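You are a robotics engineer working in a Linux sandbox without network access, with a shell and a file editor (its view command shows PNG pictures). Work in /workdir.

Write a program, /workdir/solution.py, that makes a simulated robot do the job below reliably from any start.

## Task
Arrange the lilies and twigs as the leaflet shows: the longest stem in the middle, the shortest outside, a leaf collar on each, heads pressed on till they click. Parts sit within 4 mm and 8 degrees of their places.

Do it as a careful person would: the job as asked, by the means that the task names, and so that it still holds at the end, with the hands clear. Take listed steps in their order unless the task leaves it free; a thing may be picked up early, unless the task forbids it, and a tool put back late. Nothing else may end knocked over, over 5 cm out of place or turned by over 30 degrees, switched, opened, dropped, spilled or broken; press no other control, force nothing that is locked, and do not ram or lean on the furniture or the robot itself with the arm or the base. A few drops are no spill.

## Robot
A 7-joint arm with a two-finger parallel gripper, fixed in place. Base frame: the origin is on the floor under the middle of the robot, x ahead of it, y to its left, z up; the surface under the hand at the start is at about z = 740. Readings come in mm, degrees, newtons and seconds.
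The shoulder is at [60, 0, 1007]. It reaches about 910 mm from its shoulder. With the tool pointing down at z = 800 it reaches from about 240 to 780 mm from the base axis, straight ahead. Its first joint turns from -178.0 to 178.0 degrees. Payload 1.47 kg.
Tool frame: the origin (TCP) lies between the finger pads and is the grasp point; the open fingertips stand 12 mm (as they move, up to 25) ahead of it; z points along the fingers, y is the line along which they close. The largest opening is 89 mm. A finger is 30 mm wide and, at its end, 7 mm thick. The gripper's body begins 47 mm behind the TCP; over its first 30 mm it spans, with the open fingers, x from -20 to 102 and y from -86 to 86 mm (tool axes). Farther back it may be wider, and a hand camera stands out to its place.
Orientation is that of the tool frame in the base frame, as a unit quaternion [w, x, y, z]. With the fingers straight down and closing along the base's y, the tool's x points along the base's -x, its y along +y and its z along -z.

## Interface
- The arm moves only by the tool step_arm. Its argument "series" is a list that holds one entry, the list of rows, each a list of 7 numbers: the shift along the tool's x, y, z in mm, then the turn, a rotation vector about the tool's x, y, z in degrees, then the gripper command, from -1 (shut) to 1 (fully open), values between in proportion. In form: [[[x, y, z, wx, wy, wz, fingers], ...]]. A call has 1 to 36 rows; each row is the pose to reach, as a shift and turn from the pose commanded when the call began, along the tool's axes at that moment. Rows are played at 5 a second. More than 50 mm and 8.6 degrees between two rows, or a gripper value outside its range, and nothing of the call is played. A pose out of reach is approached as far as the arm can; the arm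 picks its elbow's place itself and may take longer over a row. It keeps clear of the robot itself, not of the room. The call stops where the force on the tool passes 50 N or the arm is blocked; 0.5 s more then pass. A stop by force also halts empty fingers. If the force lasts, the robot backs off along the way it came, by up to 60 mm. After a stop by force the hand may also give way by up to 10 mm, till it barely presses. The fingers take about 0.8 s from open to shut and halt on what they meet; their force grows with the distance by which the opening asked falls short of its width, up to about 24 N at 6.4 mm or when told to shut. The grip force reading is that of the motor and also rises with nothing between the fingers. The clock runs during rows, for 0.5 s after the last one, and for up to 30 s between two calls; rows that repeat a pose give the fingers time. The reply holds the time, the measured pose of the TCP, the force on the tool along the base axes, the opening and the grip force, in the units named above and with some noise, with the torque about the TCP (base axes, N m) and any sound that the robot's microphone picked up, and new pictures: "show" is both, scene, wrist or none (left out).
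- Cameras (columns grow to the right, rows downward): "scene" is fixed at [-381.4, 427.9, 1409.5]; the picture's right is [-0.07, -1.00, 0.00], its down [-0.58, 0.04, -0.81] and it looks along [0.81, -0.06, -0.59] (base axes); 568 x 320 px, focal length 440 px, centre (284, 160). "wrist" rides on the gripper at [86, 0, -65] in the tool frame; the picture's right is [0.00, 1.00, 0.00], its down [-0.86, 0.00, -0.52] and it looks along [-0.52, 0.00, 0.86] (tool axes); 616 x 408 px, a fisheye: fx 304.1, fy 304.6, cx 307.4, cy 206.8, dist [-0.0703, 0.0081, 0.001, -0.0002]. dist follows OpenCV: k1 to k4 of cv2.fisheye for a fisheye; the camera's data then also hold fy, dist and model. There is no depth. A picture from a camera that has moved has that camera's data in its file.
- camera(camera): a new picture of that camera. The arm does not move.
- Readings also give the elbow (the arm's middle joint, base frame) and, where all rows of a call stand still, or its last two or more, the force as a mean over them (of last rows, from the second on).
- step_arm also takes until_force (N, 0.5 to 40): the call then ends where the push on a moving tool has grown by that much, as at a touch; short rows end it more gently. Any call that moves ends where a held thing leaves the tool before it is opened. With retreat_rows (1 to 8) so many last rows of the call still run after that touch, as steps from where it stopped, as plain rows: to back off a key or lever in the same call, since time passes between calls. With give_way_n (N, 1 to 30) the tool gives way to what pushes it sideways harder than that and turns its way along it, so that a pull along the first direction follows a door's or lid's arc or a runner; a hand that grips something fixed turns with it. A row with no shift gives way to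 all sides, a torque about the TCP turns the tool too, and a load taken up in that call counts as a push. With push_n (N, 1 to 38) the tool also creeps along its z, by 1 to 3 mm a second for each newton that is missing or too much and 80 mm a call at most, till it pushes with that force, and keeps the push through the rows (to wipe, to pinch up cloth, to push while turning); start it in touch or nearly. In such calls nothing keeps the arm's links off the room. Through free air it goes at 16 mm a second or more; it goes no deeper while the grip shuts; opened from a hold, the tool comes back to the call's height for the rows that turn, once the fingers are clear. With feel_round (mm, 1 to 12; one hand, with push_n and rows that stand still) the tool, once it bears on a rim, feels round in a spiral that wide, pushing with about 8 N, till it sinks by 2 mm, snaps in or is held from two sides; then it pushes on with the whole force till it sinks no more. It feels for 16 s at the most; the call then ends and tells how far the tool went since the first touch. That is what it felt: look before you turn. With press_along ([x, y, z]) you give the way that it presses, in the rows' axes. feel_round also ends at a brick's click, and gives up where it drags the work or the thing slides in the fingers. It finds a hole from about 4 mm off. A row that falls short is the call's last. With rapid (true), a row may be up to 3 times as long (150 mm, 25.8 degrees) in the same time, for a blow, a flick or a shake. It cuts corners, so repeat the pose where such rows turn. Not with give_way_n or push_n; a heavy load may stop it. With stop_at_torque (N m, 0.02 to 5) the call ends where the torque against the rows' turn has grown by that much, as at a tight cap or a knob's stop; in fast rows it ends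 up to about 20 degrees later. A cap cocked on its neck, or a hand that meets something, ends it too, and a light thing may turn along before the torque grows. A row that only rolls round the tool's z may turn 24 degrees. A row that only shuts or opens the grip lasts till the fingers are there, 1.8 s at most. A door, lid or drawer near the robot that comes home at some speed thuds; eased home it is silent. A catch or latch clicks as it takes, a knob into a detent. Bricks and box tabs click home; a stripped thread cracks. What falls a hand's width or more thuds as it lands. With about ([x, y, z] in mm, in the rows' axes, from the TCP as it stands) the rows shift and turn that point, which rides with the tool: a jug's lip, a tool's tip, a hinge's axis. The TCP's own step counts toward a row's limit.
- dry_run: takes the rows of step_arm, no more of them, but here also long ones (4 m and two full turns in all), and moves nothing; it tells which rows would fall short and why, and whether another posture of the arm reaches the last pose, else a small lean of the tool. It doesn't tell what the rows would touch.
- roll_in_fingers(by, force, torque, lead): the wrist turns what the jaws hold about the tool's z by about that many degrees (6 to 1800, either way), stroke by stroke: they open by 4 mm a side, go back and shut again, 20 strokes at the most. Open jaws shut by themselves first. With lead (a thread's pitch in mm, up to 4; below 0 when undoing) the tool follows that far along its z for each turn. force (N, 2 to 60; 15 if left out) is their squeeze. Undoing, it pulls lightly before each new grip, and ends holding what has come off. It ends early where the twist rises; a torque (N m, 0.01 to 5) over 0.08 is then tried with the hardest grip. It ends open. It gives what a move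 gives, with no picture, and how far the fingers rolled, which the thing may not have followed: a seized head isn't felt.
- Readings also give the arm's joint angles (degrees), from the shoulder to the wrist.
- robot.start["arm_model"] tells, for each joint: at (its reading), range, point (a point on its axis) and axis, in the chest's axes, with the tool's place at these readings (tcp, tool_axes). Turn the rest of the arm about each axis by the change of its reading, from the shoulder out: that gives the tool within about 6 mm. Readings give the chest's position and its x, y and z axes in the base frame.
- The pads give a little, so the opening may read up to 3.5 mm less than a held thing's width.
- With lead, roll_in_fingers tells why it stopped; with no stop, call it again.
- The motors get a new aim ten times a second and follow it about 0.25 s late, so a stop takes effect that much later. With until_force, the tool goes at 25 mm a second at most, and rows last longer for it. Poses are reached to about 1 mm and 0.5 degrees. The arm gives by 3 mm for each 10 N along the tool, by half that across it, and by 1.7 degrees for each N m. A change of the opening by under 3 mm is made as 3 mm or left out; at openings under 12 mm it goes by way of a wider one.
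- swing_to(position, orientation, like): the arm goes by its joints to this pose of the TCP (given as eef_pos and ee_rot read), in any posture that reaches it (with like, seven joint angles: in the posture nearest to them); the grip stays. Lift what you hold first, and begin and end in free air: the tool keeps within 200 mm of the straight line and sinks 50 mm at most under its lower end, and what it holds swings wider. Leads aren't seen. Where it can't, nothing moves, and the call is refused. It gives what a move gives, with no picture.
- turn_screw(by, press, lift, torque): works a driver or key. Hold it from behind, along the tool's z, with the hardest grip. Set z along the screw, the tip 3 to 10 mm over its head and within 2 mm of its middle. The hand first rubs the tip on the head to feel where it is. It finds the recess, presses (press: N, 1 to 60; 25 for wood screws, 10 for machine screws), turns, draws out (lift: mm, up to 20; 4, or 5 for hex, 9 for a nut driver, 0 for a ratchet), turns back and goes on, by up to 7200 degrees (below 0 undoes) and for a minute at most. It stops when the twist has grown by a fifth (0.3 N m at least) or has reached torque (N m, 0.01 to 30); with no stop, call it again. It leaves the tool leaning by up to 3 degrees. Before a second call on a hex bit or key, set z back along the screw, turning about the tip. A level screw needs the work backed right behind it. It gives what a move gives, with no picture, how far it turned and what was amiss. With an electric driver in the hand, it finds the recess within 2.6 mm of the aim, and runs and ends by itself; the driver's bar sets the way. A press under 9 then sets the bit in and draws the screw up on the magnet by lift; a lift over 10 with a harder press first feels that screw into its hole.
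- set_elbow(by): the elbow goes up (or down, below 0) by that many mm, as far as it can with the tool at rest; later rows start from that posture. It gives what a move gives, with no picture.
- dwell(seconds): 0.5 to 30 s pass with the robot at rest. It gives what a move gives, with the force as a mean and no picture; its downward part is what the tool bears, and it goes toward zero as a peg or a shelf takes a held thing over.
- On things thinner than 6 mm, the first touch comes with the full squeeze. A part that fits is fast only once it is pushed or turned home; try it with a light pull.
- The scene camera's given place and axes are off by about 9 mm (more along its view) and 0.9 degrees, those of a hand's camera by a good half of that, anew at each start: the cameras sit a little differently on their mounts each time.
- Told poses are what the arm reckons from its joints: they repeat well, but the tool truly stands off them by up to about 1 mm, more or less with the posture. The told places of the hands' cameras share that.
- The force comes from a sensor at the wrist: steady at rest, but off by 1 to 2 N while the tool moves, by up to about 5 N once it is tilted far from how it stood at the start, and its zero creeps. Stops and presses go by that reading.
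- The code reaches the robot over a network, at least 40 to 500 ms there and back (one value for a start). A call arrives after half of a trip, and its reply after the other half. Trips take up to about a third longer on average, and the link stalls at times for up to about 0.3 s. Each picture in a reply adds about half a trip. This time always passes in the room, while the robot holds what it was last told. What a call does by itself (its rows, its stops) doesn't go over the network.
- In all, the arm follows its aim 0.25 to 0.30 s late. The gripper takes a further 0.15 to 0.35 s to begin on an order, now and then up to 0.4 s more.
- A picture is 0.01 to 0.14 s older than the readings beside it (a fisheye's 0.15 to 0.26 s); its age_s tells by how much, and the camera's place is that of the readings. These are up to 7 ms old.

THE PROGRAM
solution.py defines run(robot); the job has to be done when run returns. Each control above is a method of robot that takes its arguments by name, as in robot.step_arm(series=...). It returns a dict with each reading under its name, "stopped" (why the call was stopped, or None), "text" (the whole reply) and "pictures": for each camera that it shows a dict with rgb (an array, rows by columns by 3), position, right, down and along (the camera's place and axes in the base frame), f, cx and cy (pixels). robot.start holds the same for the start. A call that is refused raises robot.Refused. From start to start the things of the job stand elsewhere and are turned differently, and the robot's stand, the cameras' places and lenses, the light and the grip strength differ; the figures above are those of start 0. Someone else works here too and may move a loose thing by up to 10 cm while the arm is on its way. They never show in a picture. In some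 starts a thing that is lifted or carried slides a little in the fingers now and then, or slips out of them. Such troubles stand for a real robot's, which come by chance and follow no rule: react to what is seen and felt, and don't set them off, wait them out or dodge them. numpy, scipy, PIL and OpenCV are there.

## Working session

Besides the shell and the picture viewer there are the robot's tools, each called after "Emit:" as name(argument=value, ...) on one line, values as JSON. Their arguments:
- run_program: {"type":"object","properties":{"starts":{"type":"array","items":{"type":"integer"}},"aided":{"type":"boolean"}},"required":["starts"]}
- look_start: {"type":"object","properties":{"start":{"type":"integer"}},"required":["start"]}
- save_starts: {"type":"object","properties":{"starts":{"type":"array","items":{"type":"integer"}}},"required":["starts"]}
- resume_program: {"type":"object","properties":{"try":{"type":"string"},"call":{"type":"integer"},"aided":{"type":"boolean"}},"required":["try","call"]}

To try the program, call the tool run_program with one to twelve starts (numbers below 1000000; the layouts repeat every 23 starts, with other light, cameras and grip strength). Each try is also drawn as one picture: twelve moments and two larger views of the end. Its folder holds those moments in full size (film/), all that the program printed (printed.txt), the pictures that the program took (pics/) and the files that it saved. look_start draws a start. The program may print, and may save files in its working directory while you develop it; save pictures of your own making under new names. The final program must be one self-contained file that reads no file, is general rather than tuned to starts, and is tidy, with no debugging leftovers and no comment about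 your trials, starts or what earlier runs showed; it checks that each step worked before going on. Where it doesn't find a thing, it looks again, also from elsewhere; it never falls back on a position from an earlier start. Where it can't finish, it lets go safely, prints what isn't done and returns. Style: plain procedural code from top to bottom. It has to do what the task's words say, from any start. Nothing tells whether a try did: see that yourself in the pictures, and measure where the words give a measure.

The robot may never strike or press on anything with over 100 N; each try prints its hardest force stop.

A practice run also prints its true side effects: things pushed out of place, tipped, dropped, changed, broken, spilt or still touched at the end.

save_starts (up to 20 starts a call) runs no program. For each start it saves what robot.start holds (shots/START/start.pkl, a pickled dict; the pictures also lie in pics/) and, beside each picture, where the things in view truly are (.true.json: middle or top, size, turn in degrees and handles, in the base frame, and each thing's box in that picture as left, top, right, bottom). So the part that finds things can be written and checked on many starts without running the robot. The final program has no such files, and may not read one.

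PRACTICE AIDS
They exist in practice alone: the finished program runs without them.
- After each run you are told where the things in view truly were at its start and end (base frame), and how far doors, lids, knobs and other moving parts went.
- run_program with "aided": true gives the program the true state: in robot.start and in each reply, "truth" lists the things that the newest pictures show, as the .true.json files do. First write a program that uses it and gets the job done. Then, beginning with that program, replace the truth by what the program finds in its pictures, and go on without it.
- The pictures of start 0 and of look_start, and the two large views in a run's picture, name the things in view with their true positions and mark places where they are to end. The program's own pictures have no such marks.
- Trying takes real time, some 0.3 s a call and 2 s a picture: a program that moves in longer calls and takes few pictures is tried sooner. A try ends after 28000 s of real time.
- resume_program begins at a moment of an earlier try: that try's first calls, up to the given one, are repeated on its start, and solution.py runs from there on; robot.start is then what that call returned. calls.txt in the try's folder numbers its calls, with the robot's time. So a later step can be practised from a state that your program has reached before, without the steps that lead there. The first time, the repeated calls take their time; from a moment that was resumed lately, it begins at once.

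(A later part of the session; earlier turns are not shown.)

```bash
cd /workdir && cat src/p1*.py src/p2*.py
```

```text
"""Arranges silk lilies and willow twigs in their stand, in the order of the leaflet.

Lengths are in mm and angles in degrees. A pose is a 4 x 4 matrix, in the base frame unless
said otherwise. A part's origin is the middle of its foot and its z runs along its axis.
"""
from contextlib import suppress
from functools import cache
from itertools import islice, product

import cv2
import numpy as np
from numpy.linalg import inv, norm
from scipy.optimize import least_squares
from scipy.spatial import cKDTree
from scipy.spatial.transform import Rotation


class Record:
    """A bundle of named values."""

    def __init__(self, **values):
        vars(self).update(values)


class Trouble(Exception):
    """A step did not work out and has to be begun again from a fresh look."""


S = Record()    # what is known of the robot and the table; filled in by run()


# ---------------------------------------------------------------- geometry

UP = np.array([0.0, 0.0, 1.0])


def unit(v):
    return v / (norm(v, axis=-1, keepdims=True) + 1e-9)


def vectors(x, y, z):
    return np.stack(np.broadcast_arrays(x, y, z), -1).astype(float)


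def pose_of(position, axes=np.eye(3)):
    position, axes = np.asarray(position, float), np.asarray(axes, float)
    pose = np.zeros(np.broadcast_shapes(position.shape[:-1], axes.shape[:-2]) + (4, 4))
    pose[..., :3, :3], pose[..., :3, 3], pose[..., 3, 3] = axes, position, 1
    return pose


def shift(x=0, y=0, z=0):
    return pose_of(vectors(x, y, z))


def turn(x=0, y=0, z=0):
    """The rotation by this rotation vector."""
    vector = vectors(x, y, z)
    axes = Rotation.from_rotvec(vector.reshape(-1, 3), degrees=True).as_matrix()
    return pose_of(np.zeros(3), axes.reshape(vector.shape[:-1] + (3, 3)))


def hand_axes(heading, tilt):
    """The tool pointing down, its camera toward the heading, its fingers leaning that way by tilt."""
    return turn(z=heading) @ turn(y=np.negative(tilt)) @ turn(x=180)


def rotation_vector(pose):
    return Rotation.from_matrix(pose[..., :3, :3]).as_rotvec(degrees=True)


def apply(pose, points):
    """Points (n, 3) carried by one pose or by a stack of poses."""
    return np.asarray(points) @ np.swapaxes(pose[..., :3, :3], -1, -2) + pose[..., None, :3, 3]


def point_of(pose, x=0, y=0, z=0):
    return pose[..., :3, :3] @ np.array([x, y, z], float) + pose[..., :3, 3]


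def between(a, b, shares):
    """Poses on the straight way from a to b."""
    way = inv(a) @ b
    shares = np.asarray(shares, float)[:, None]
    return a @ pose_of(shares * way[:3, 3]) @ turn(*(shares * rotation_vector(way)).T)


def apart(a, b):
    """The distance and the angle between two poses."""
    way = inv(a) @ b
    return norm(way[..., :3, 3], axis=-1), norm(rotation_vector(way), axis=-1)


def bearing(v):
    return np.degrees(np.arctan2(v[..., 1], v[..., 0]))


def cos(angle):
    return np.cos(np.radians(angle))


def sin(angle):
    return np.sin(np.radians(angle))


def combinations(*values):
    """Every combination of the values, as one flat array for each argument."""
    return [a.ravel() for a in np.meshgrid(*values, indexing="ij")]


def ramp(value, zero, one):
    return np.clip((value - zero) / (one - zero), 0, 1)


# ---------------------------------------------------------------- the parts and the fixtures

TABLE, GREEN, PLANT, WHITE, YELLOW, BRASS, WOOD, BARK, THING, LIGHT = range(10)    # colour classes

STEM_LENGTH = {"long": 150, "medium": 125, "short": 100}
TWIG_LENGTH = 209.5
BUD_HEIGHTS = np.array([71, 91, 107, 122, 140, 156, 172, 190, 206])
BUD_ANGLES = 137.5 * np.arange(9)
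SOCKET_DEPTH, RACK_DEPTH = 27.5, 30
COLLAR_DROP = 52      # a collar rests this far under the top of its stem
HEAD_DEPTH = 12.5     # a head has clicked when the stem is this deep in it
HEAD_HEIGHT = 61.5

# The sockets in the stand's frame: x and y of the mouth, then the lean toward x and toward y.
SOCKET_TABLE = [(-132, -22.3, -10, 0), (-66, -22.3, -5, 0), (0, -22.3, 0, 0), (66, -22.3, 5, 0),
                (132, -22.3, 10, 0), (-103, 30.3, -7, 7), (-35, 30.3, -3, 7), (35, 30.3, 3, 7),
                (103, 30.3, 7, 7)]
SOCKETS = [shift(x, y, 65.5) @ turn(-back, side) @ shift(z=-SOCKET_DEPTH)
           for x, y, side, back in SOCKET_TABLE]

# The fixtures' footprints (x and y from, x and y to), their heights, and the pegs of the board.
FOOTPRINTS = {"board": (-120, -140, 120, 140), "rack": (-82, -132, 82, 132),
              "stand": (-165, -52, 165, 52), "leaflet": (-210, 0, 210, 195)}
HEIGHTS = {"board": 12, "rack": 36, "stand": 42, "leaflet": 265}
PEGS = np.array([(x, y, 18) for x, ys in ((70, (-115, -57.5, 0, 57.5, 115)), (-10, (-95, 0, 95)),
                                          (-95, (-47.5, 47.5))) for y in ys])

# The leaflet's steps: which part goes to which socket, and how it is turned there.
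STEPS = [("twig", 5, 0), ("twig", 6, 0), ("twig", 7, 0), ("twig", 8, 0),
         ("long", 2, 0), ("medium", 1, 0), ("medium", 3, 0), ("short", 0, 0), ("short", 4, 0),
         ("collar", 0, 55), ("collar", 4, 125), ("collar", 1, 115), ("collar", 3, 65),
         ("collar", 2, 80),
         ("white", 0, 0), ("white", 4, 0), ("yellow", 1, 0), ("yellow", 3, 0), ("white", 2, 0)]
RODS, HEADS = ("twig", *STEM_LENGTH), ("white", "yellow")
SORTS = {"twig": "twig", **dict.fromkeys(STEM_LENGTH, "stem"), "collar": "collar",
         **dict.fromkeys(HEADS, "head")}
NAMES = {"twig": "twig", **{kind: f"{kind} stem" for kind in STEM_LENGTH}, "collar": "leaf collar",
         **{kind: f"{kind} head" for kind in HEADS}}

# A shape is made of:
#   tubes: bodies of revolution (pose, h0, r0, h1, r1, colour, ends that show against others),
#   rims:  fixed edge points (points, outward directions, colour),
#   balls: spheres (x, y, z, radius) that fill it,
#   patches: convex pieces (corners, colour), for telling what hides what.


def balls_along(profile, pitch=5):
    heights, radii = np.transpose(profile)
    h = np.linspace(heights[0], heights[-1], int(np.ptp(heights) / pitch) + 2)
    return np.column_stack([0 * h, 0 * h, h, np.interp(h, heights, radii)])


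def blade(profile, angles):
    """The edges, their outward directions, the ribs and the strips of leaves round the axis.

    The profile lists radius, height and half width from the root to the tip."""
    r, h, w = np.transpose(profile)
    tip = unit(vectors(r[-1] - r[-2], 0, h[-1] - h[-2]))
    edge = np.vstack([vectors(r, w, h)[:-1], vectors(r, -w, h)[:-1], [[r[-1], 0, h[-1]]]])
    out = np.vstack([[[0, 1, 0]] * (len(r) - 1), [[0, -1, 0]] * (len(r) - 1), [tip]])
    spins = turn(z=angles)
    strips = np.stack([vectors(r, side * w, h)[k:len(r) - 1 + k] for k in (0, 1) for side in (1, -1)], 1)
    return *[apply(spins, p).reshape(-1, 3) for p in (edge, out, vectors(r, 0, h)[:-1])], [
        apply(spin, strip) for spin in spins for strip in strips]


def patches_of(tubes, strips, colour):
    angle = np.arange(0, 360, 30)
    ring = vectors(cos(angle), sin(angle), 0)
    return [(np.vstack([r0 * ring + h0 * UP, r1 * ring + h1 * UP]), shade)
            for _, h0, r0, h1, r1, shade, _ in tubes] + [(strip, colour) for strip in strips]


def stem_shape(length):
    bead = length - 53
    return Record(tubes=[(np.eye(4), 0, 3, length, 3, GREEN, (0, 1)),
                         (np.eye(4), bead - 2.8, 5.3, bead - 1.2, 5.3, GREEN, (0, 1))], rims=[],
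                  balls=np.vstack([balls_along([(3, 3), (length - 2, 3)]), [0, 0, bead - 2, 5.5]]),
                  middle=length / 2, band=2)


def twig_shape():
    buds = vectors(4.8 * cos(BUD_ANGLES), 4.8 * sin(BUD_ANGLES), BUD_HEIGHTS)
    return Record(tubes=[(np.eye(4), 0, 3, TWIG_LENGTH, 2.2, BARK, (0, 1))], rims=[], buds=buds,
                  balls=np.vstack([balls_along([(3, 3), (TWIG_LENGTH - 1, 2.3)]),
                                   np.column_stack([buds, np.full(9, 3.2)])]),
                  middle=TWIG_LENGTH / 2, band=2)


def collar_shape():
    leaf = [(12, 13.7, 5.2), (17, 20, 7.1), (22, 24, 7.3), (27, 27, 6.7), (32, 28.4, 5.3),
            (37, 28.8, 3.2), (41.4, 28.2, 0)]
    edge, out, rib, strips = blade(leaf, [0, 180])
    tubes, fill = [(np.eye(4), 0, 7, 15, 7, GREEN, (0, 1))], np.vstack([edge * [1, 0.7, 1], rib])
    return Record(tubes=tubes, rims=[(edge, out, GREEN)], patches=patches_of(tubes, strips, GREEN),
                  balls=np.vstack([balls_along([(6, 7), (9, 7)]),
                                   np.column_stack([fill, np.full(len(fill), 2)])]),
                  middle=12, band=2)


def head_shape(colour):
    petal = [(17, 51, 7.8), (19, 56, 8), (22.5, 60, 5.8), (27.4, 61.3, 0)]
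    edge, out, rib, strips = blade(petal, np.arange(0, 360, 60))
    tubes = [(np.eye(4), 0, 6.75, 18, 6.75, GREEN, (0,)), (np.eye(4), 18, 7.4, 30.6, 13.4, PLANT, ()),
             (np.eye(4), 30.6, 13.4, 50, 17.9, colour, ())]
    fill = np.vstack([edge, rib])
    return Record(tubes=tubes, rims=[(edge, out, colour)], patches=patches_of(tubes, strips, colour),
                  balls=np.vstack([balls_along([(5, 6.75), (17, 6.75), (31, 12.5), (46, 16.5)]),
                                   np.column_stack([fill, np.full(len(fill), 1.5)])]),
                  middle=30, band=2)


def block_shape(length, width, height, colour, corner=0):
    """A block on the table, known by its upright sides."""
    x, y = np.linspace(-1, 1, 14) * (length / 2 - corner - 4), np.linspace(-1, 1, 10) * (
        width / 2 - corner - 4)
    edge = np.vstack([vectors(x, width / 2, 0), vectors(x, -width / 2, 0),
                      vectors(length / 2, y, 0), vectors(-length / 2, y, 0)])
    out = np.repeat([[0, 1, 0], [0, -1, 0], [1, 0, 0], [-1, 0, 0]], [14, 14, 10, 10], axis=0)
    return Record(tubes=[], rims=[], sides=(edge, out, colour),
                  size=np.array([length, width, height]), middle=0, band=7)


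def sockets_shape():
    """Brass tubes, each with a bright lip round a dark hole."""
    angle = np.arange(0, 360, 30)
    ring = vectors(cos(angle), sin(angle), 0)
    lip, out = np.vstack([7 * ring, 4 * ring]) + SOCKET_DEPTH * UP, np.vstack([ring, -ring])
    return Record(tubes=[(socket, 8, 6.3, 23, 6.3, BRASS, ()) for socket in SOCKETS],
                  rims=[(apply(socket, lip), out, LIGHT) for socket in SOCKETS], middle=0, band=1.4)


def stand_shape():
    shape = block_shape(330, 105, 35, WOOD, corner=25)
    shape.tubes = [(socket, 8, 6.3, 25, 6.3, BRASS, ()) for socket in SOCKETS]
    return shape


def leaflet_shape():
    """The leaflet's origin is the middle of its front edge; its face leans back along y."""
    x, rise = np.linspace(-200, 200, 20), np.linspace(10, 250, 12)
    edge = np.vstack([vectors(x, 0, 1), vectors(210, 0.6 * rise, rise),
                      vectors(-210, 0.6 * rise, rise)])
    out = np.repeat([[0, -1, 0], [1, 0, 0], [-1, 0, 0]], [20, 12, 12], axis=0)
    return Record(tubes=[], rims=[(edge, out, THING)], middle=0, band=8)


SHAPES = {"twig": twig_shape(), "collar": collar_shape(), "white": head_shape(WHITE),
          "yellow": head_shape(YELLOW), "stand": stand_shape(), "leaflet": leaflet_shape(),
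          "sockets": sockets_shape(),
          "board": block_shape(240, 280, 12, WOOD), "rack": block_shape(165, 265, 36, WOOD),
          **{name: stem_shape(length) for name, length in STEM_LENGTH.items()}}


@cache
def sunk_shape(kind):
    """What shows of a rod whose foot is in the rack or in a socket."""
    shape, (frame, _, *rest, _) = SHAPES[kind], SHAPES[kind].tubes[0]
    return Record(**{**vars(shape), "tubes": [(frame, RACK_DEPTH + 3, *rest, (1,)), *shape.tubes[1:]]})


def shape_at(kind, pose):
    return sunk_shape(kind) if kind in RODS and pose[2, 2] > 0.9 else SHAPES[kind]


# ---------------------------------------------------------------- pictures

def chroma(rgb):
    """Log ratios of red and of blue to green, and the brightness."""
    light = cv2.GaussianBlur(rgb.astype(np.float32), (0, 0), 0.6) + 5
    red, green, blue = np.moveaxis(np.log(light), -1, 0)
    return red - green, blue - green, light.mean(-1)


def colour_cast(pictures):
    """How the camera tints white, judged by the blue table top, the bluest large thing in view."""
    u, v, light = np.hstack([np.array(chroma(picture["rgb"]))[:, :250:3, 60:-60:3].reshape(3, -1)
                             for picture in pictures])
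    u, v = u[light > 50], v[light > 50]
    top = v - u > np.percentile(v - u, 75)
    return np.median(u[top]) + 0.12, np.median(v[top]) - 0.13


def matte(rgb, core):
    """A map of pure pixels, widened by the share that the mixed pixels round them have of it."""
    weight = cv2.GaussianBlur(core ** 2, (0, 0), 1.3)[..., None] + 1e-4
    pure = cv2.GaussianBlur(rgb * core[..., None] ** 2, (0, 0), 1.3) / weight
    near = cv2.dilate(core, cv2.getStructuringElement(cv2.MORPH_ELLIPSE, (5, 5)))
    off = norm(rgb - pure, axis=-1) * (near > 0.05)
    return np.maximum(core, ramp(near, 0.2, 0.7) * ramp(off / (cv2.dilate(off, np.ones((5, 5))) + 1), 0.8, 0.1))


def colour_maps(rgb, cast):
    """For each colour class, how much each pixel belongs to it, from 0 to 255."""
    u, v, light = chroma(rgb)
    u, v, rgb = u - cast[0], v - cast[1], rgb.astype(np.float32)
    warm = u - v
    around = cv2.morphologyEx(light, cv2.MORPH_CLOSE, np.ones((27, 27)))
    maps = np.empty((10,) + u.shape, np.float32)
    maps[TABLE] = ramp(-warm, 0.05, 0.15) * ramp(u, -0.3, -0.23)
    maps[THING] = 1 - maps[TABLE]
    near_green = cv2.dilate(ramp(np.minimum(-u, -v), 0.03, 0.14), np.ones((5, 5)))
    maps[GREEN] = ramp(-1.5 * u - v, 0.12, 0.5) * near_green
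    maps[PLANT] = matte(rgb, ramp(np.minimum(0.07 - u, -0.16 - v), 0, 0.12))
    maps[WHITE] = (ramp(warm, -0.19, -0.08) * ramp(warm, 0.32, 0.17) * ramp(v, -0.3, -0.18)
                   * ramp(light / np.median(light), 0.35, 0.55))
    maps[YELLOW] = matte(rgb, ramp(-v, 0.45, 0.65) * ramp(u, -0.15, 0))
    maps[BRASS] = ramp(-v, 0.22, 0.45) * ramp(u, -0.08, 0.04)
    maps[WOOD] = ramp(warm, 0.04, 0.22) * ramp(v, -0.65, -0.5) * ramp(u, -0.05, 0.03)
    maps[BARK] = ramp(light / around, 0.85, 0.55) * ramp(u, -0.08, 0.04)
    maps[LIGHT] = ramp(light / np.median(light), 0.3, 1.6)
    return np.round(255 * maps).astype(np.uint8)


def to_pixels(lens, points):
    """Pixel columns and rows of points given in the camera's frame."""
    x, y, z = np.moveaxis(np.asarray(points, np.float32), -1, 0)
    r = np.hypot(x, y) + 1e-6
    angle = np.minimum(np.arctan2(r, z), 1.5)
    k, a2 = [float(c) for c in lens["dist"]], angle * angle
    scale = angle * (1 + a2 * (k[0] + a2 * (k[1] + a2 * (k[2] + a2 * k[3])))) / r
    return (float(lens["f"]) * x * scale + float(lens["cx"]),
            float(lens["fy"]) * y * scale + float(lens["cy"]))


def to_rays(lens, pixels):
    """Directions of the fisheye's pixels in the camera's frame."""
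    flat = (pixels - [lens["cx"], lens["cy"]]) / [lens["f"], lens["fy"]]
    bent = angle = norm(flat, axis=1)
    for _ in range(10):
        angle = bent / np.polyval([*lens["dist"][::-1], 1], angle * angle)
    return np.column_stack([unit(flat) * np.sin(angle)[:, None], np.cos(angle)])


def told_eye(picture):
    axes = np.column_stack([picture["right"], picture["down"], picture["along"]])
    return pose_of(picture["position"], Rotation.from_matrix(axes).as_matrix())


def eye_of(view):
    return view.told @ S.mount


def blank_out(view, hulls):
    """The view with the convex hulls of these point sets (base frame) marked as unknown."""
    mask = np.zeros(view.known.shape, np.uint8)
    for points in hulls:
        pixels = np.stack(to_pixels(view.lens, apply(inv(eye_of(view)), points)), -1)
        cv2.fillConvexPoly(mask, cv2.convexHull(np.round(pixels).astype(np.int32)), 1)
    hidden = cv2.dilate(mask, np.ones((5, 5))) > 0
    return Record(**{**vars(view), "known": np.where(hidden, np.float32(np.nan), view.known)})


def hand_view(picture, gap):
    """A picture of the hand's camera as colour maps.

    known is 1 where they tell of the room, and NaN at the picture's rim and on the hand itself."""
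    maps = colour_maps(picture["rgb"], S.cast)
    known = np.ones(maps.shape[1:], np.float32)
    row, column = np.indices(known.shape)
    known[np.hypot(column - picture["cx"], row - picture["cy"]) > 0.48 * known.shape[1]] = np.nan
    known[[0, -1]] = known[:, [0, -1]] = np.nan
    view = Record(lens=picture, told=told_eye(picture), maps=maps, known=known)
    view.tool = view.told @ inv(S.camera)
    low, high = hand_boxes(gap)
    return blank_out(view, [apply(view.tool, box_points(a, b))
                            for a, b in zip(low[:-CAMERA_BOXES], high[:-CAMERA_BOXES])])


def pixel_values(image, column, row):
    return np.vstack([cv2.remap(image, column[k:k + 30000], row[k:k + 30000], cv2.INTER_LINEAR,
                                borderMode=cv2.BORDER_REPLICATE) for k in range(0, len(row), 30000)])


def sample(view, points, colours):
    """How much the view shows these colours at points (m, n, 3) of the camera's frame."""
    height, width = view.known.shape
    column, row = to_pixels(view.lens, points)
    values = pixel_values(view.maps.reshape(-1, width), column, row + height * np.float32(colours))
    return values * pixel_values(view.known, column, row) / 255


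def seen_colour(views, points, colours, unseen=0.0):
    """The mean over the views, nearer ones counting more, at points (m, n, 3) of the base frame."""
    total = weight = 0
    for view in views:
        local = apply(inv(eye_of(view)).astype(np.float32), points.astype(np.float32))
        value = sample(view, local, colours)
        near = np.where(np.isnan(value), 0, (400 / norm(local, axis=-1)) ** 3)
        total, weight = total + near * np.nan_to_num(value), weight + near
    return (total + 0.02 * unseen) / (weight + 0.02)


def calibrate(pictures):
    """How the hand's camera truly sits, from features that several of its pictures share."""
    sift, matcher = cv2.SIFT_create(contrastThreshold=0.02), cv2.BFMatcher()
    features = []
    for picture in pictures:
        keys, codes = sift.detectAndCompute(cv2.cvtColor(picture["rgb"], cv2.COLOR_RGB2GRAY), None)
        features.append((np.array([key.pt for key in keys]) - 0.25, codes))
    told, matches = np.array([told_eye(picture) for picture in pictures]), []
    for i, j in zip(*np.triu_indices(len(pictures), 1)):
        for best, second in matcher.knnMatch(features[i][1], features[j][1], k=2):
            a, b = features[i][0][best.queryIdx], features[j][0][best.trainIdx]
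            if best.distance < 0.7 * second.distance and norm(a - b) > 5:
                matches.append((i, j, *a, *b))
    matches = np.array(matches)
    first, second = matches[:, :2].astype(int).T
    rays = to_rays(pictures[0], matches[:, 2:4]), to_rays(pictures[0], matches[:, 4:])

    def misses(error):
        eyes = told @ shift(*error[:3]) @ turn(*error[3:])
        a, b = [np.einsum("nij,nj->ni", eyes[k, :3, :3], r) for k, r in zip((first, second), rays)]
        base = eyes[second, :3, 3] - eyes[first, :3, 3]
        na, nb = np.cross(base, a), np.cross(base, b)
        miss = pictures[0]["f"] * (na * b).sum(1) / np.sqrt((na ** 2 + nb ** 2).sum(1) + 1e-6)
        return np.r_[miss, error / [50, 50, 50, 5, 5, 5]]

    error = np.zeros(6)
    for scale in (3, 1, 0.3):
        error = least_squares(misses, error, loss="cauchy", f_scale=scale).x
    return shift(*error[:3]) @ turn(*error[3:])


# ---------------------------------------------------------------- fitting shapes to pictures

def tube_outline(tube, eye):
    """Points on the outline of a body of revolution seen from the eye, and their normals."""
    frame, h0, r0, h1, r1, colour, ends = tube
    x, y, z = apply(inv(frame), [eye])[0]
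    reach, slope = np.hypot(x, y) + 1e-6, (r1 - r0) / (h1 - h0)
    share = np.linspace(0.06, 0.94, max(2, int(np.sqrt(h1 - h0) * 1.3)))
    h, r = np.tile(h0 + share * (h1 - h0), 2), np.tile(r0 + share * (r1 - r0), 2)
    graze = np.degrees(np.arccos(np.clip((r + slope * (z - h)) / reach, -1, 1)))
    angle, lift = graze * np.repeat([1, -1], len(share)), np.full(len(h), -slope)
    for end in ends:
        he, re, sign = (h1, r1, 1) if end else (h0, r0, -1)
        half = np.linspace(-70, 70, 7) + (180 if (z - he) * sign > 0 else 0)
        h, r = np.r_[h, np.full(7, he)], np.r_[r, np.full(7, re)]
        angle, lift = np.r_[angle, half], np.r_[lift, sign * np.abs(cos(half))]
    angle = angle + np.degrees(np.arctan2(y, x))
    return (apply(frame, vectors(r * cos(angle), r * sin(angle), h)),
            vectors(cos(angle), sin(angle), lift) @ frame[:3, :3].T, colour)


def own_colours(shape, eye, points):
    """The colour that the shape itself shows at these points, seen from the eye; TABLE beside it."""
    sight = shape.middle * UP - eye
    across = np.linalg.svd(sight[None])[2][1:].T

    def pixels(p):
        flat = (p - eye) @ across * (sight @ sight / ((p - eye) @ sight))[:, None]
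        return np.clip(np.round(3 * flat + 160), 0, 319).astype(np.int32)

    canvas = np.full((320, 320), TABLE, np.uint8)
    corners = np.split(pixels(np.vstack([patch for patch, _ in shape.patches])),
                       np.cumsum([len(patch) for patch, _ in shape.patches]))
    for k in np.argsort(-norm([patch.mean(0) - eye for patch, _ in shape.patches], axis=1)):
        cv2.fillConvexPoly(canvas, cv2.convexHull(corners[k]), shape.patches[k][1])
    return canvas.T[tuple(pixels(points).T)]


def outline(shape, eye, band=None):
    """Pairs of points just inside and just outside the shape's outline, seen from the eye.

    Gives the inner and outer points, their colours, and which of them lie on the round body."""
    pieces = [tube_outline(tube, eye) for tube in shape.tubes]
    on_body = sum(len(piece[0]) for piece in pieces) if hasattr(shape, "balls") else 0
    pieces += shape.rims
    if hasattr(shape, "sides"):
        edge, out, colour = shape.sides
        far = ((eye - edge) * out).sum(1, keepdims=True) < 0
        pieces.append((edge + far * shape.size[2] * UP, out, colour))
    if hasattr(shape, "buds"):
        buds = shape.buds[(unit(eye - shape.buds) * unit(shape.buds * [1, 1, 0])).sum(1) > -0.1]
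        for out in (UP, -UP, unit(np.cross(buds, UP)), unit(np.cross(UP, buds))):
            pieces.append((buds + out * [2.6, 2.6, 4.8], out + 0 * buds, WHITE))
    points, out = [np.vstack([piece[k] for piece in pieces]) for k in (0, 1)]
    colours = np.concatenate([np.full(len(piece[0]), piece[2]) for piece in pieces])
    sight = unit(points - eye)
    out = unit(out - sight * (out * sight).sum(1, keepdims=True))
    fine = np.minimum(norm(points - eye, axis=1, keepdims=True) / 250, shape.band)
    bands = [band] if band else [fine, shape.band]
    offsets, points = np.vstack([out * b for b in bands]), np.vstack([points] * len(bands))
    pairs = (points - offsets, points + offsets, np.tile(colours, len(bands)),
             np.tile(np.arange(len(colours)) < on_body, len(bands)))
    if not hasattr(shape, "patches"):
        return pairs
    inside, outside = own_colours(shape, eye, np.vstack(pairs[:2])).reshape(2, -1)
    return [values[(inside == pairs[2]) & (outside == TABLE)] for values in pairs]


def contrast(shape, view, poses, unspun, about, band=None):
    """For each pose, how well the outline parts the colours, pair by pair; NaN where unseen."""
    to_eye = inv(eye_of(view))
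    inner, outer, colours, on_body = outline(shape, inv(to_eye @ about)[:3, 3], band)
    result = np.empty((len(poses), len(colours)), np.float32)
    for chosen, frames in ((on_body, unspun), (~on_body, poses)):
        if chosen.any():
            frames = (to_eye @ frames).astype(np.float32)
            a, b = [sample(view, apply(frames, p[chosen].astype(np.float32)), colours[chosen])
                    for p in (inner, outer)]
            result[:, chosen] = a - 0.85 * b
    return result


def match(shape, pose, views):
    """How well the shape shows at this pose, from 0 to 1, and the share of it that is in view."""
    values = np.concatenate([[np.nan]] + [contrast(shape, view, pose[None], pose[None], pose)[0]
                                          for view in views])
    seen = ~np.isnan(values)
    return values[seen].sum() / (seen.sum() + 1), seen.mean()


def fit(shape, pose, views, spread, rounds=16, band=None, pivot=None, trust=0.0005):
    """The pose nearby at which the shape fits the views best, by an evolving cloud of trials.

    spread gives the uncertainty along and about the pivot's x, y and z; zero holds that fixed."""
    if not views:
        return pose
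    random, spread = np.random.default_rng(0), np.array(spread, float)
    pivot = shift(z=shape.middle) if pivot is None else pivot
    mean, cover = np.zeros(6), np.eye(6)
    rank = np.log(20.5) - np.log(np.arange(1, 21))
    rank /= rank.sum()

    def poses_at(steps):
        x, y, z, a, b, c = (steps * spread).T
        unspun = pose @ pivot @ shift(x, y, z) @ turn(a, b) @ inv(pivot)
        return unspun @ turn(z=c), unspun

    for _ in range(rounds):
        steps = mean + random.standard_normal((120, 6)) @ np.linalg.cholesky(cover).T
        steps[0] = mean
        poses, unspun = poses_at(steps)
        unspun = unspun @ turn(z=mean[5] * spread[5])
        values = np.hstack([contrast(shape, view, poses, unspun, poses[0], band) for view in views])
        usual = np.nansum(values) / (np.isfinite(values).sum() + 1)
        score = np.nansum(values - usual, 1) / (np.isfinite(values[0]).sum() + 10)
        score -= trust * (steps ** 2).sum(1)
        best = steps[np.argsort(-score)[:20]] - mean
        cover = 0.3 * cover + 0.7 * (best.T * rank) @ best + 1e-6 * np.eye(6)
        mean = mean + rank @ best
    return poses_at(mean)[0]


def best_views(views, point, count):
    """The views that show the point, the nearest first."""
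    shown = [(norm(eye_of(view)[:3, 3] - point), k) for k, view in enumerate(views)
             if not np.isnan(sample(view, apply(inv(eye_of(view)), [[point]]), [TABLE])[0, 0])]
    return [views[k] for _, k in sorted(shown)[:count]]
```

```bash
cd /workdir && cat src/p3.py src/p4.py
```

```text
# ---------------------------------------------------------------- the hand and what is in its way

FULL_GAP = 88.8
CAMERA_BOXES = 3


def fingertip(gap):
    """How far the fingertips stand ahead of the TCP at this opening."""
    return np.interp(gap, [0, 20, 40, 56, 70, 80, 88.8], [24.4, 24.1, 22.5, 20.3, 17.3, 14.3, 11])


def hand_boxes(gap):
    """The low and high corners of boxes that fill the hand; the camera's boxes come last."""
    tip, side = fingertip(gap), gap / 2
    finger = [(-15, side, tip - 15, 15, side + 6.5, tip),
              (-15, side, tip - 37, 15, side + 11.5, tip - 15),
              (-15, side + 2, tip - 52, 15, side + 20, tip - 36),
              (-16, 8, -47, 16, min(side + 34, 70), tip - 48),
              (-16, 8, -80, 16, min(side + 48, 86), -40)]
    boxes = finger + [(x0, -y1, z0, x1, -y0, z1) for x0, y0, z0, x1, y1, z1 in finger]
    boxes += [(-20, -50, -85, 20, 50, -47), (-42, -50, -150, 38, 50, -85),
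              (76, -13, -86, 103, 13, -58), (55, -10, -112, 92, 10, -80),
              (30, -10, -140, 68, 10, -100)]
    boxes = np.array(boxes, np.float32)
    return boxes[:, :3], boxes[:, 3:]


def box_points(low, high):
    """The corners of a box and the middles of its edges and faces."""
    return vectors(*combinations(*np.linspace(low, high, 3).T))


def moved_balls(pose, balls, grow=0.0):
    return np.column_stack([apply(pose, balls[:, :3]), balls[:, 3] + grow])


@cache
def fixture_balls(name):
    """Spheres along a fixture's upper edges and in its pegs or sockets."""
    x0, y0, x1, y1 = FOOTPRINTS[name]
    top = HEIGHTS[name] - 2
    corners = vectors([x0, x1, x1, x0, x0], [y0, y0, y1, y1, y0], top)
    if name == "leaflet":
        corners = vectors([x0, x0, x1, x1], [0, 0.6 * top, 0.6 * top, 0], [0, top, top, 0])
    edges = np.vstack([np.linspace(a, b, int(norm(b - a) / 10))
                       for a, b in zip(corners, corners[1:])])
    balls = [np.column_stack([edges, np.full(len(edges), 2)])]
    if name == "board":
        balls.append(np.column_stack([PEGS, np.full(len(PEGS), 4.5)]))
    if name == "stand":
        balls += [moved_balls(socket, balls_along([(8, 8.5), (21, 8.5)])) for socket in SOCKETS]
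    return np.vstack(balls)


def obstacles(target=None):
    """Spheres for all that stands on the table, with a margin round all but the target."""
    balls = [moved_balls(pose, fixture_balls(name)) for name, pose in S.fixtures.items()]
    balls += [moved_balls(place_of(part), SHAPES[part.kind].balls, 1.5)
              for part in S.parts if part is not target]
    return np.vstack([np.zeros((0, 4))] + balls)


def solid_distance(points):
    """About how far the points are from the table, the fixtures' bodies and the walls."""
    distance = np.minimum(points[..., 2] - S.floor, depth_in(S.outline, points, walls_only=True))
    for name, pose in S.fixtures.items():
        x, y, z = np.moveaxis(apply(inv(pose).astype(points.dtype), points), -1, 0)
        x0, y0, x1, y1 = FOOTPRINTS[name]
        front = (0.6 * z - y) / 1.17 - 5 if name == "leaflet" else y0 - y
        beside = np.maximum(np.maximum(x0 - x, x - x1), np.maximum(front, y - y1)) - 1.5
        distance = np.minimum(distance, np.maximum(beside, z - HEIGHTS[name]))
    return distance


def ball_distance(poses, gap, balls):
    """For each pose of the tool, how far the hand is from the nearest of the spheres."""
    centres = apply(poses, [[30, 0, -62]])[:, 0]
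    balls = balls[cKDTree(centres).query(balls[:, :3])[0] < 200]
    local = apply(inv(poses).astype(np.float32), balls[:, :3].astype(np.float32))
    low, high = hand_boxes(gap)
    pose, ball = np.nonzero((np.abs(local - [30, 0, -62]) < [125, 135, 140]).all(-1))
    outside = np.abs(local[pose, ball][:, None] - (low + high) / 2) - (high - low) / 2
    distance = np.full(len(poses), 45.0)
    np.minimum.at(distance, pose, norm(np.maximum(outside, 0), axis=-1).min(1) - balls[ball, 3])
    return distance


def spheres_distance(centres, radii, balls):
    """For each set of spheres (m, n, 3), how far it is from the solids and from other spheres."""
    distance = solid_distance(centres) - radii
    if len(balls):
        reach, nearest = cKDTree(balls[:, :3]).query(centres)
        distance = np.minimum(distance, reach - balls[nearest, 3] - radii)
    return distance.min(-1)


def hand_distance(poses, gap):
    """For each pose of the tool, how far the hand is from the solids."""
    points = np.vstack([box_points(*box) for box in zip(*hand_boxes(gap))]).astype(np.float32)
    return solid_distance(apply(poses.astype(np.float32), points)).min(-1)


def load_distance(poses, load, balls):
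    """For each pose of the tool, how far the part in it is from everything else."""
    held = moved_balls(load.in_hand, SHAPES[load.kind].balls)
    return spheres_distance(apply(poses, held[:, :3]), held[:, 3], balls)


def clearance(poses, gap=None):
    """For each pose of the tool, how far the hand and what it holds are from everything else."""
    balls, gap = obstacles(), S.gap if gap is None else gap
    distance = np.minimum(ball_distance(poses, gap, balls), hand_distance(poses, gap))
    return np.minimum(distance, load_distance(poses, S.load, balls)) if S.load else distance


def line(a, b, pitch=8):
    """Poses close together on the straight way from a to b."""
    distance, angle = apart(a, b)
    return between(a, b, np.linspace(0, 1, int((distance + 3 * angle) / pitch) + 2))


# ---------------------------------------------------------------- the arm's postures

def arm_model(start):
    model = start["arm_model"]
    chest = pose_of(start["chest position"], np.transpose(start["chest axes"]))
    axes = unit(np.array(model["axis"]) @ chest[:3, :3].T)
    tool = chest @ pose_of(model["tcp"], np.transpose(model["tool_axes"]))
    tool[:3, :3] = Rotation.from_matrix(tool[:3, :3]).as_matrix()
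    return Record(at=np.array(model["at"]), limits=np.transpose(model["range"]), axes=axes,
                  points=apply(chest, model["point"]), tool=tool,
                  crosses=np.cross(np.eye(3), axes[:, None]))


def forward(joints):
    """For postures (n, 7): the tool's poses, and a point on each joint's axis and its direction."""
    angles = (joints - S.arm.at)[..., None, None]
    spins = np.eye(3) + sin(angles) * S.arm.crosses + (1 - cos(angles)) * (S.arm.crosses @ S.arm.crosses)
    spin, offset, points, axes = np.eye(3)[None], np.zeros((len(joints), 3)), [], []
    for k, point in enumerate(S.arm.points):
        points.append(spin @ point + offset)
        spin = spin @ spins[:, k]
        axes.append(spin @ S.arm.axes[k])
        offset = points[-1] - spin @ point
    return pose_of(offset, spin) @ S.arm.tool, np.stack(points, 1), np.stack(axes, 1)


def reach_left(poses):
    """How much farther from the shoulder the wrist could go, at these poses of the tool."""
    shoulder, elbow, wrist = S.arm.points[[1, 3, 5]]
    x, y, z = apply(inv(poses), [shoulder])[:, 0].T
    wx, wy, wz = apply(inv(S.arm.tool), [wrist])[0]
    span = norm(elbow - shoulder) + norm(wrist - elbow)
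    return span - 3 - np.hypot(np.hypot(x, y) - np.hypot(wx, wy), z - wz)


def solve(poses, joints, rounds, margin=7):
    """The postures near the given ones that reach the poses, and whether each does."""
    low, high = S.arm.limits + [[margin], [-margin]]
    joints = np.broadcast_to(joints, (len(poses), 7))
    for _ in range(rounds):
        tools, points, axes = forward(joints)
        error = np.hstack([poses[:, :3, 3] - tools[:, :3, 3], 200 * np.radians(
            rotation_vector(poses[:, :3, :3] @ tools[:, :3, :3].transpose(0, 2, 1)))])
        effect = np.concatenate([np.cross(axes, tools[:, None, :3, 3] - points), 200 * axes], 2)
        for _ in range(2):
            change = (effect @ np.linalg.solve(effect.transpose(0, 2, 1) @ effect + 100 * np.eye(6),
                                               error[..., None]))[..., 0]
            stuck = ((joints <= low) & (change < 0)) | ((joints >= high) & (change > 0))
            effect = effect * ~stuck[..., None]
        change = np.degrees(change)
        change *= np.minimum(1, 25 / (np.abs(change).max(1, keepdims=True) + 1e-9))
        joints = np.clip(joints + change, low, high)
    return joints, norm(error, axis=1) < 0.5


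def arm_distance(joints):
    """For each posture, how far the arm's links are from everything on the table."""
    tools, points, _ = forward(joints)
    flange, back = points[:, 6], tools[:, :3, 2]
    knots = np.stack([flange - 25 * back, flange - 97 * back, points[:, 5], points[:, 3]], 1)
    centres = np.concatenate([np.linspace(knots[:, k], knots[:, k + 1], count, axis=1)
                              for k, count in enumerate((3, 3, 9))], 1)
    return spheres_distance(centres, np.repeat([46, 52, 60], [3, 3, 9]), obstacles())


def strain(joints):
    """How awkward postures are: twisted, stretched, folded back or near a joint's limit."""
    margin = np.minimum(joints - S.arm.limits[0], S.arm.limits[1] - joints)
    easy = np.clip(joints, [-97, -38, -180, 50, -110, -15, -180], [97, 180, 180, 135, 110, 180, 180])
    return (np.abs(joints) @ [0, 0, 0.2, 0, 0.1, 0, 0.03] + 2.5 * np.maximum(0, 28 - margin).sum(1)
            + np.abs(joints - easy) @ [1, 2, 0, 1.5, 1, 1.5, 0])


def best_postures(stops):
    """For each series of poses (m, k, 4, 4): a posture at its first pose from which the others are
    reached in turn, and its cost; the cost is infinite where there is none."""
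    twist, wrist = combinations([0, -45, 45], np.arange(4))
    seeds = np.zeros((len(stops), len(twist), 7)) + [0, 10, 0, 85, 0, 0, 0]
    seeds[..., 0] = bearing(stops[:, :1, :3, 3].reshape(-1, 1, 3) - S.arm.points[0]) - 0.5 * twist
    seeds[..., 2], seeds[..., 4:6] = twist, np.array([(0, 75), (80, 70), (-80, 70), (0, -10)])[wrist]
    seeds, stops = seeds.reshape(-1, 7), np.repeat(stops, len(twist), 0)
    seeds[:, 6] = bearing((inv(forward(seeds)[0]) @ stops[:, 0])[:, :3, 0])
    first, reached = solve(stops[:, 0], seeds, 25)
    cost, joints = np.where(reached, 0.0, np.inf), first.copy()
    for k in range(stops.shape[1]):
        live = np.isfinite(cost)
        if live.any():
            after, reached = solve(stops[live, k], joints[live], 8)
            fine = reached & (np.abs(after - joints[live]).max(1) < 45) & (arm_distance(after) > 5)
            cost[live] = np.maximum(cost[live], np.where(fine, strain(after), np.inf))
            joints[live] = after
    best = cost.reshape(-1, len(twist)).argmin(1) + np.arange(0, len(cost), len(twist))
    return first[best], cost[best]


# ---------------------------------------------------------------- finding things

GOOD_MATCH = {"collar": 0.52, **dict.fromkeys(HEADS, 0.42), **dict.fromkeys(RODS, 0.38)}
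FAIR_MATCH, POOR_MATCH = 0.32, 0.19


def level_grid(centre, radius, pitch, height):
    steps = np.arange(-radius, radius + 1, pitch)
    return vectors(centre[0] + steps[None], centre[1] + steps[:, None], height)


def in_rectangle(points, rectangle, margin=0):
    x0, y0, x1, y1 = np.add(rectangle, [-margin, -margin, margin, margin])
    x, y = points[..., 0], points[..., 1]
    return (x > x0) & (x < x1) & (y > y0) & (y < y1)


def over_fixture(name, points, margin=0):
    return in_rectangle(apply(inv(S.fixtures[name]), points), FOOTPRINTS[name], margin)


def depth_in(polygon, points, walls_only=False):
    """How far inside a convex polygon the points lie, seen from above.

    Only edges that the robot stands well inside of can have a wall along them."""
    inward = unit((np.roll(polygon, -1, 0) - polygon)[:, ::-1] * [-1, 1])
    base = -(inward * polygon).sum(1)
    chosen = base > (300 if walls_only else -np.inf)
    return (points[..., :2] @ inward[chosen].T + base[chosen]).min(-1, initial=1000)


def hull_of(points):
    hull = cv2.convexHull(np.ascontiguousarray(points[:, :2], np.float32))
    return cv2.approxPolyDP(hull, 8, True)[:, 0].astype(float)


def find_table(views):
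    """The outline of the table top."""
    grid = level_grid((400, 0), 1200, 10, S.table)
    top = (seen_colour(views, grid, TABLE) > 0.7) & (norm(grid[..., :2], axis=-1) > 170)
    top = cv2.morphologyEx(top.astype(np.uint8), cv2.MORPH_OPEN, np.ones((3, 3)))
    count, labels = cv2.connectedComponents(cv2.dilate(top, np.ones((11, 11))))
    if count < 2:
        raise Trouble("the table was not seen")
    return hull_of(grid[(labels == np.bincount(labels[top > 0]).argmax()) & (top > 0)])


def support_height(points, margin=0):
    """The height of what lies under these points."""
    height = np.full(points.shape[:-1], float(S.table))
    for name in set(S.fixtures) - {"leaflet"}:
        height[over_fixture(name, points, margin)] = S.table + HEIGHTS[name]
    return height


def find_fixture(name, views, centre, radius):
    """The pose of the board, the rack, the stand or the leaflet, or None."""
    colour, rise, box = {"board": (WOOD, 12, FOOTPRINTS[name]), "rack": (WOOD, 30, FOOTPRINTS[name]),
                         "stand": (THING, 30, FOOTPRINTS[name]),
                         "leaflet": (THING, 0, (-210, 0, 210, 70))}[name]
    grid = level_grid(centre, radius + 240, 6, S.table + rise)
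    shown = seen_colour(views, grid, colour, unseen=0.4) - 0.4
    shown[depth_in(S.outline, grid) < 10] = -0.2
    for other in set(S.fixtures) - {name}:
        shown[over_fixture(other, grid, 8)] = -0.2
    cells, best = level_grid((0, 0), 240, 6, 0), (-np.inf, None)
    for yaw in range(0, 360 if name == "leaflet" else 180, 5):
        local = apply(turn(z=-yaw), cells)
        inside = in_rectangle(local, box)
        band = in_rectangle(local, box, 24) & ~inside
        if name == "leaflet":
            band &= local[..., 1] < box[3]
        score = cv2.filter2D(shown, -1, inside / inside.sum() - band / band.sum())[40:-40, 40:-40]
        if score.max() > best[0]:
            x, y, _ = grid[40:-40, 40:-40].reshape(-1, 3)[score.argmax()]
            best = score.max(), shift(x, y, S.table) @ turn(z=yaw)
    views = best_views(views, best[1][:3, 3], 6)
    if not views:
        return None
    poses = [fit(SHAPES[name], best[1] @ turn(z=flip), views, (5, 5, 0, 0, 0, 2))
             for flip in ((0, 180) if name in ("stand", "board") else (0,))]
    scores = np.array([match(SHAPES[name], pose, views)[0] for pose in poses])
    if scores.max() < 0.4:
        return None
    if name == "board":
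        pegs = PEGS[:, None] + vectors(*combinations([-2, 0, 2], [-2, 0, 2], [-2]))
        scores = [np.median(seen_colour(views, apply(pose, pegs), BARK).max(1)) for pose in poses]
    return poses[np.argmax(scores)]


def place_of(part):
    """The pose of a part; one that is in place rides with the stand."""
    return part.pose if part.step is None else S.fixtures["stand"] @ part.pose


def carry(parts, change):
    for part in parts:
        part.pose = change @ part.pose


def middle_of(part):
    return point_of(place_of(part), z=SHAPES[part.kind].middle)


def hull_points(kind, pose):
    balls = SHAPES[kind].balls
    return apply(pose, (balls[:, None, :3] + balls[:, None, 3:] * np.vstack(
        [np.eye(3), -np.eye(3)])).reshape(-1, 3))


def without(views, parts):
    """The views with these parts marked as unknown."""
    return [blank_out(view, [hull_points(part.kind, place_of(part)) for part in parts])
            for view in views]


def pieces_of(kind, pose):
    """Convex point sets that together cover a part closely, each with its colour."""
    if kind in RODS:
        return [(hull_points(kind, pose), BARK if kind == "twig" else GREEN)]
    return [(apply(pose, patch), GREEN if colour == PLANT else colour)
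            for patch, colour in SHAPES[kind].patches]


def unconfused(views, part):
    """The views with what of other parts hides this one, or has its colour, marked as unknown."""
    colours, middle = {colour for _, colour in pieces_of(part.kind, np.eye(4))}, middle_of(part)
    pieces = [piece for other in all_but(part) for piece in pieces_of(other.kind, place_of(other))]

    def confusing(eye):
        return [points for points, colour in pieces if apply(inv(eye), points)[:, 2].min() > 0 and (
            colour in colours or norm(points - eye[:3, 3], axis=1).min() < norm(middle - eye[:3, 3]))]

    return [blank_out(view, confusing(eye_of(view))) for view in views]


def all_but(part):
    return [other for other in S.parts if other is not part]


def can_rest(kind, pose):
    """Whether a part could lie like this: on something, and not sunk into it."""
    balls = moved_balls(pose, SHAPES[kind].balls)
    height = (balls[:, 2] - balls[:, 3] - support_height(balls[:, :3])).min()
    standing = shape_at(kind, pose) is not SHAPES[kind]
    return standing or -8 < height < (100 if over_fixture("stand", balls[:, :3], 30).any() else 20)


def settled(kind, pose):
    """A lying rod or head as it would rest on what is under it; a head rests on two petals."""
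    shape = SHAPES[kind]
    if kind in HEADS:
        pose = pose @ turn(z=bearing(pose[2, :3]) % 60 - 30)
    balls = moved_balls(pose, shape.balls)
    along = shape.balls[:, 2] - shape.middle
    axis = point_of(pose, z=shape.middle)[2] + along * pose[2, 2]
    needed = support_height(balls[:, :3]) + balls[:, 3] + axis - balls[:, 2]
    slopes = np.linspace(-0.4, 0.4, 161)
    heights = (needed - np.outer(slopes, along)).max(1)
    x, y, _ = middle = point_of(pose, z=shape.middle)
    tip = np.degrees(np.arcsin(slopes[heights.argmin()]) - np.arcsin(pose[2, 2]))
    return (shift(x, y, heights.min()) @ turn(*(tip * unit(np.cross(pose[:3, 2], UP))))
            @ pose_of(-middle) @ pose)


def refit_lying(kind, pose, views):
    """Fits a lying rod or head again from how it would rest, if the views agree with that."""
    shape, rest = SHAPES[kind], settled(kind, pose)
    if kind in HEADS:
        rest, slack = fit(shape, rest, views, (1.5, 1.5, 1, 2, 2, 4), 12), 0.015
    elif apart(pose @ shift(z=shape.middle), rest @ shift(z=shape.middle))[0] < 4:
        level = shift(z=shape.middle) @ turn(z=bearing(rest[2, :3]))
        rest, slack = fit(shape, rest, views, (0, 1.5, 1.5, 1.5, 0, 0), 8, pivot=level), 0.06
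    else:
        return pose
    return rest if match(shape, rest, views)[0] > match(shape, pose, views)[0] - slack else pose


def refit(kind, pose, views, spread=3.0, lean=6.0):
    """The pose of a part that is roughly known, and how well it matches there.

    A lying twig looks much the same when shifted by one bud, so those shifts are tried too."""
    shape, slide, lying = shape_at(kind, pose), 1, abs(pose[2, 2]) < 0.4
    if shape is not SHAPES[kind] and over_fixture("rack", pose[None, :3, 3])[0]:
        x, y, _ = point_of(pose, z=shape.middle + 15)
        pose = shift(x, y, S.table + HEIGHTS["rack"] - RACK_DEPTH) @ turn(z=bearing(pose[:3, 0]))
        slide, lean = 0, 0.6
    elif kind in RODS:
        lean /= 3
    if spread > 1.5:
        spin = 0 if kind in RODS else 12
        pose = fit(shape, pose, views, (spread, spread, spread * slide, lean, lean, spin), 7, band=3)
        spread, lean = 1.5, lean / 2 if slide else lean
    spreads = (spread, spread, spread * slide, lean, lean, 0 if kind in STEM_LENGTH else 8)
    results = []
    for pose in pose @ shift(z=[0, -16.7, 16.7] if kind == "twig" and lying else [0]):
        if kind == "twig":
            pose = max(pose @ turn(z=np.arange(0, 360, 15)), key=lambda p: match(shape, p, views)[0])
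        pose = fit(shape, pose, views, spreads, 12, trust=0.0005 if slide else 0.003)
        if lying and kind != "collar":
            pose = refit_lying(kind, pose, views)
        results.append((pose, match(shape, pose, views)[0]))
    return max(results, key=lambda result: result[1])


def resting_axes(kind, upright):
    """The ways in which a part may be turned where it rests."""
    if kind in RODS and upright:
        return np.eye(4)[None]
    if kind in RODS:
        yaw, tilt = combinations(np.arange(0, 360, 5), [78, 90, 102])
        return turn(z=yaw) @ turn(y=tilt)
    if kind == "collar" and upright:
        return turn(z=np.arange(0, 180, 15))
    if kind == "collar":
        yaw, roll, tilt = combinations(np.arange(0, 360, 20), [-18, 0, 18], [85, 160])
        return turn(z=yaw) @ turn(y=roll) @ turn(x=tilt)
    yaw, tilt = combinations(np.arange(0, 360, 15), [60, 76])
    axes = np.vstack([turn(z=yaw) @ turn(y=tilt), turn(x=[0, 180])])
    return np.vstack([axes, axes @ turn(z=30)])


def identify(kind, upright, colour, spot, views):
    """The best pose for a part of this kind that shows this colour at this spot, and its match."""
    shape, steps = shape_at(kind, resting_axes(kind, upright)[0]), np.arange(-2, 3)
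    if kind in RODS:
        along = [RACK_DEPTH + 35] if upright else np.arange(0, 2 * shape.middle, 5)
        offsets = shift(*combinations([-2, 0, 2], [-2, 0, 2], along))
    elif colour == GREEN:
        offsets = shift(*combinations(2.5 * steps, 2.5 * steps, 8 + 2.5 * steps))
    else:
        offsets = shift(*combinations(4 * steps, 4 * steps, 44 + 4 * steps))
    trials = []
    for rest in pose_of(spot) @ resting_axes(kind, upright):
        poses = rest @ inv(offsets)
        about = poses[len(poses) // 2]
        score = sum(np.nansum(contrast(shape, view, poses, poses, about, 2.5) - 0.25, 1)
                    for view in views[:4])
        trials.append((score.max(), poses[score.argmax()]))
    trials.sort(key=lambda trial: -trial[0])
    return max((refit(kind, pose, views) for _, pose in trials[:2]), key=lambda result: result[1])


def stem_kind(spot, views):
    """Which of the stems stands at this spot over the rack, by the height at which green ends."""
    def step_at_top(kind):
        top = S.table + HEIGHTS["rack"] - RACK_DEPTH + STEM_LENGTH[kind]
        points = vectors(spot[0], spot[1], top + np.array([[-15, -10, -5, 7, 11, 15]]))
        return sum(np.nan_to_num(sample(view, apply(inv(eye_of(view)), points), [GREEN] * 6)
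                                 @ [1, 1, 1, -1, -1, -1])[0] for view in views)
    return max(STEM_LENGTH, key=step_at_top)


def loose_parts(kind):
    return [part for part in S.parts if part.step is None and part.kind == kind]


def lose(part):
    S.parts.remove(part)
    S.last_seen.append((part.kind, middle_of(part)))


def missing(kind):
    known = S.parts + [S.load] * bool(S.load)
    return sum(step[0] == kind for step in STEPS) - sum(part.kind == kind for part in known)


# What is searched for, the plainest first: kinds, upright, colour, heights, and the blob's size.
SEARCHES = [(("twig",), True, BARK, (12, 25, 35, 52, 68), 1.5),
            (tuple(STEM_LENGTH), True, GREEN, (12, 25, 35, 45, 58), 1.5),
            (("yellow",), False, YELLOW, (18, 30, 46), 10), (("white",), False, WHITE, (18, 30, 46), 10),
            (("collar",), True, GREEN, (8,), 3), (("white",), False, GREEN, (8,), 3),
            (("collar",), False, GREEN, (8,), 3),
            (("twig",), False, BARK, (5,), 1.5),
            *[((kind,), False, GREEN, (4,), 1.5) for kind in STEM_LENGTH]]


def blobs(views, grid, wanted, colour, rises, size):
    """How much a blob of this colour and size stands out over each cell, and at what height."""
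    shown = np.zeros(grid.shape[:2] + (len(rises),), np.float32)
    cells = cv2.dilate(wanted.astype(np.uint8), np.ones((25, 25))) > 0
    shown[cells] = seen_colour(views, grid[cells][:, None] + np.outer(rises, UP), colour)
    if colour in (WHITE, YELLOW):
        shown = cv2.morphologyEx(shown, cv2.MORPH_CLOSE, np.ones((7, 7)))
    shown = cv2.GaussianBlur(shown, (0, 0), size / 3) - cv2.GaussianBlur(shown, (0, 0), 8 + size / 3)
    shown = shown.reshape(grid.shape[:2] + (-1,)) * wanted[..., None]
    if colour in (WHITE, YELLOW):
        return shown.max(-1), np.array(rises)[shown.argmax(-1)]
    return shown.mean(-1), np.full(wanted.shape, rises[len(rises) // 2])


def find_parts(views, centre, radius):
    """Searches the views round this place for all parts whose whereabouts are not known."""
    grid = level_grid(centre, radius + 40, 3, 0)
    grid[..., 2] = support_height(grid)
    wanted = (depth_in(S.outline, grid) > -10) & (norm((grid - centre)[..., :2], axis=-1) < radius)
    wanted &= ~over_fixture("leaflet", grid) & (norm(grid[..., :2], axis=-1) < 980)
    views, doubtful = without(views, S.parts), []
    for kinds, upright, colour, rises, size in SEARCHES:
        cells = wanted & over_fixture("rack", grid) if upright and kinds[0] in RODS else wanted
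        if not any(map(missing, kinds)) or not cells.any():
            continue
        shown, height = blobs(views, grid, cells, colour, rises, size)
        failures = 0
        while any(map(missing, kinds)) and shown.max() > 0.25 and failures < 6:
            cell = np.unravel_index(shown.argmax(), shown.shape)
            spot = grid[cell] + height[cell] * UP
            shown[norm(grid - grid[cell], axis=-1) < 10 + 2 * size] = 0
            near = best_views(views, spot, 5)
            if not near or seen_colour(views, spot + size * np.eye(3)[None], colour).max() < 0.3:
                continue
            kind = stem_kind(spot, best_views(views, spot, 8)) if len(kinds) > 1 else kinds[0]
            pose, score = identify(kind, upright, colour, spot, near)
            log('  found', kind, upright, spot, '%.2f' % score, pose[:3, 2])  #D
            score *= can_rest(kind, pose) and match(shape_at(kind, pose), pose, near)[1] > 0.25
            part = Record(kind=kind, pose=pose, step=None, failures=0, tried=[], score=score)
            if score > GOOD_MATCH[kind] and missing(kind):
                S.parts.append(part)
                views = without(views, [part])
            else:
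                doubtful.append(part)
                failures += 1
    for part in sorted(doubtful, key=lambda part: -part.score):
        score, seen = match(shape_at(part.kind, part.pose), part.pose, best_views(views, middle_of(part), 5))
        if missing(part.kind) and min(score, part.score) > FAIR_MATCH and seen > 0.3:
            S.parts.append(part)
            views = without(views, [part])
```

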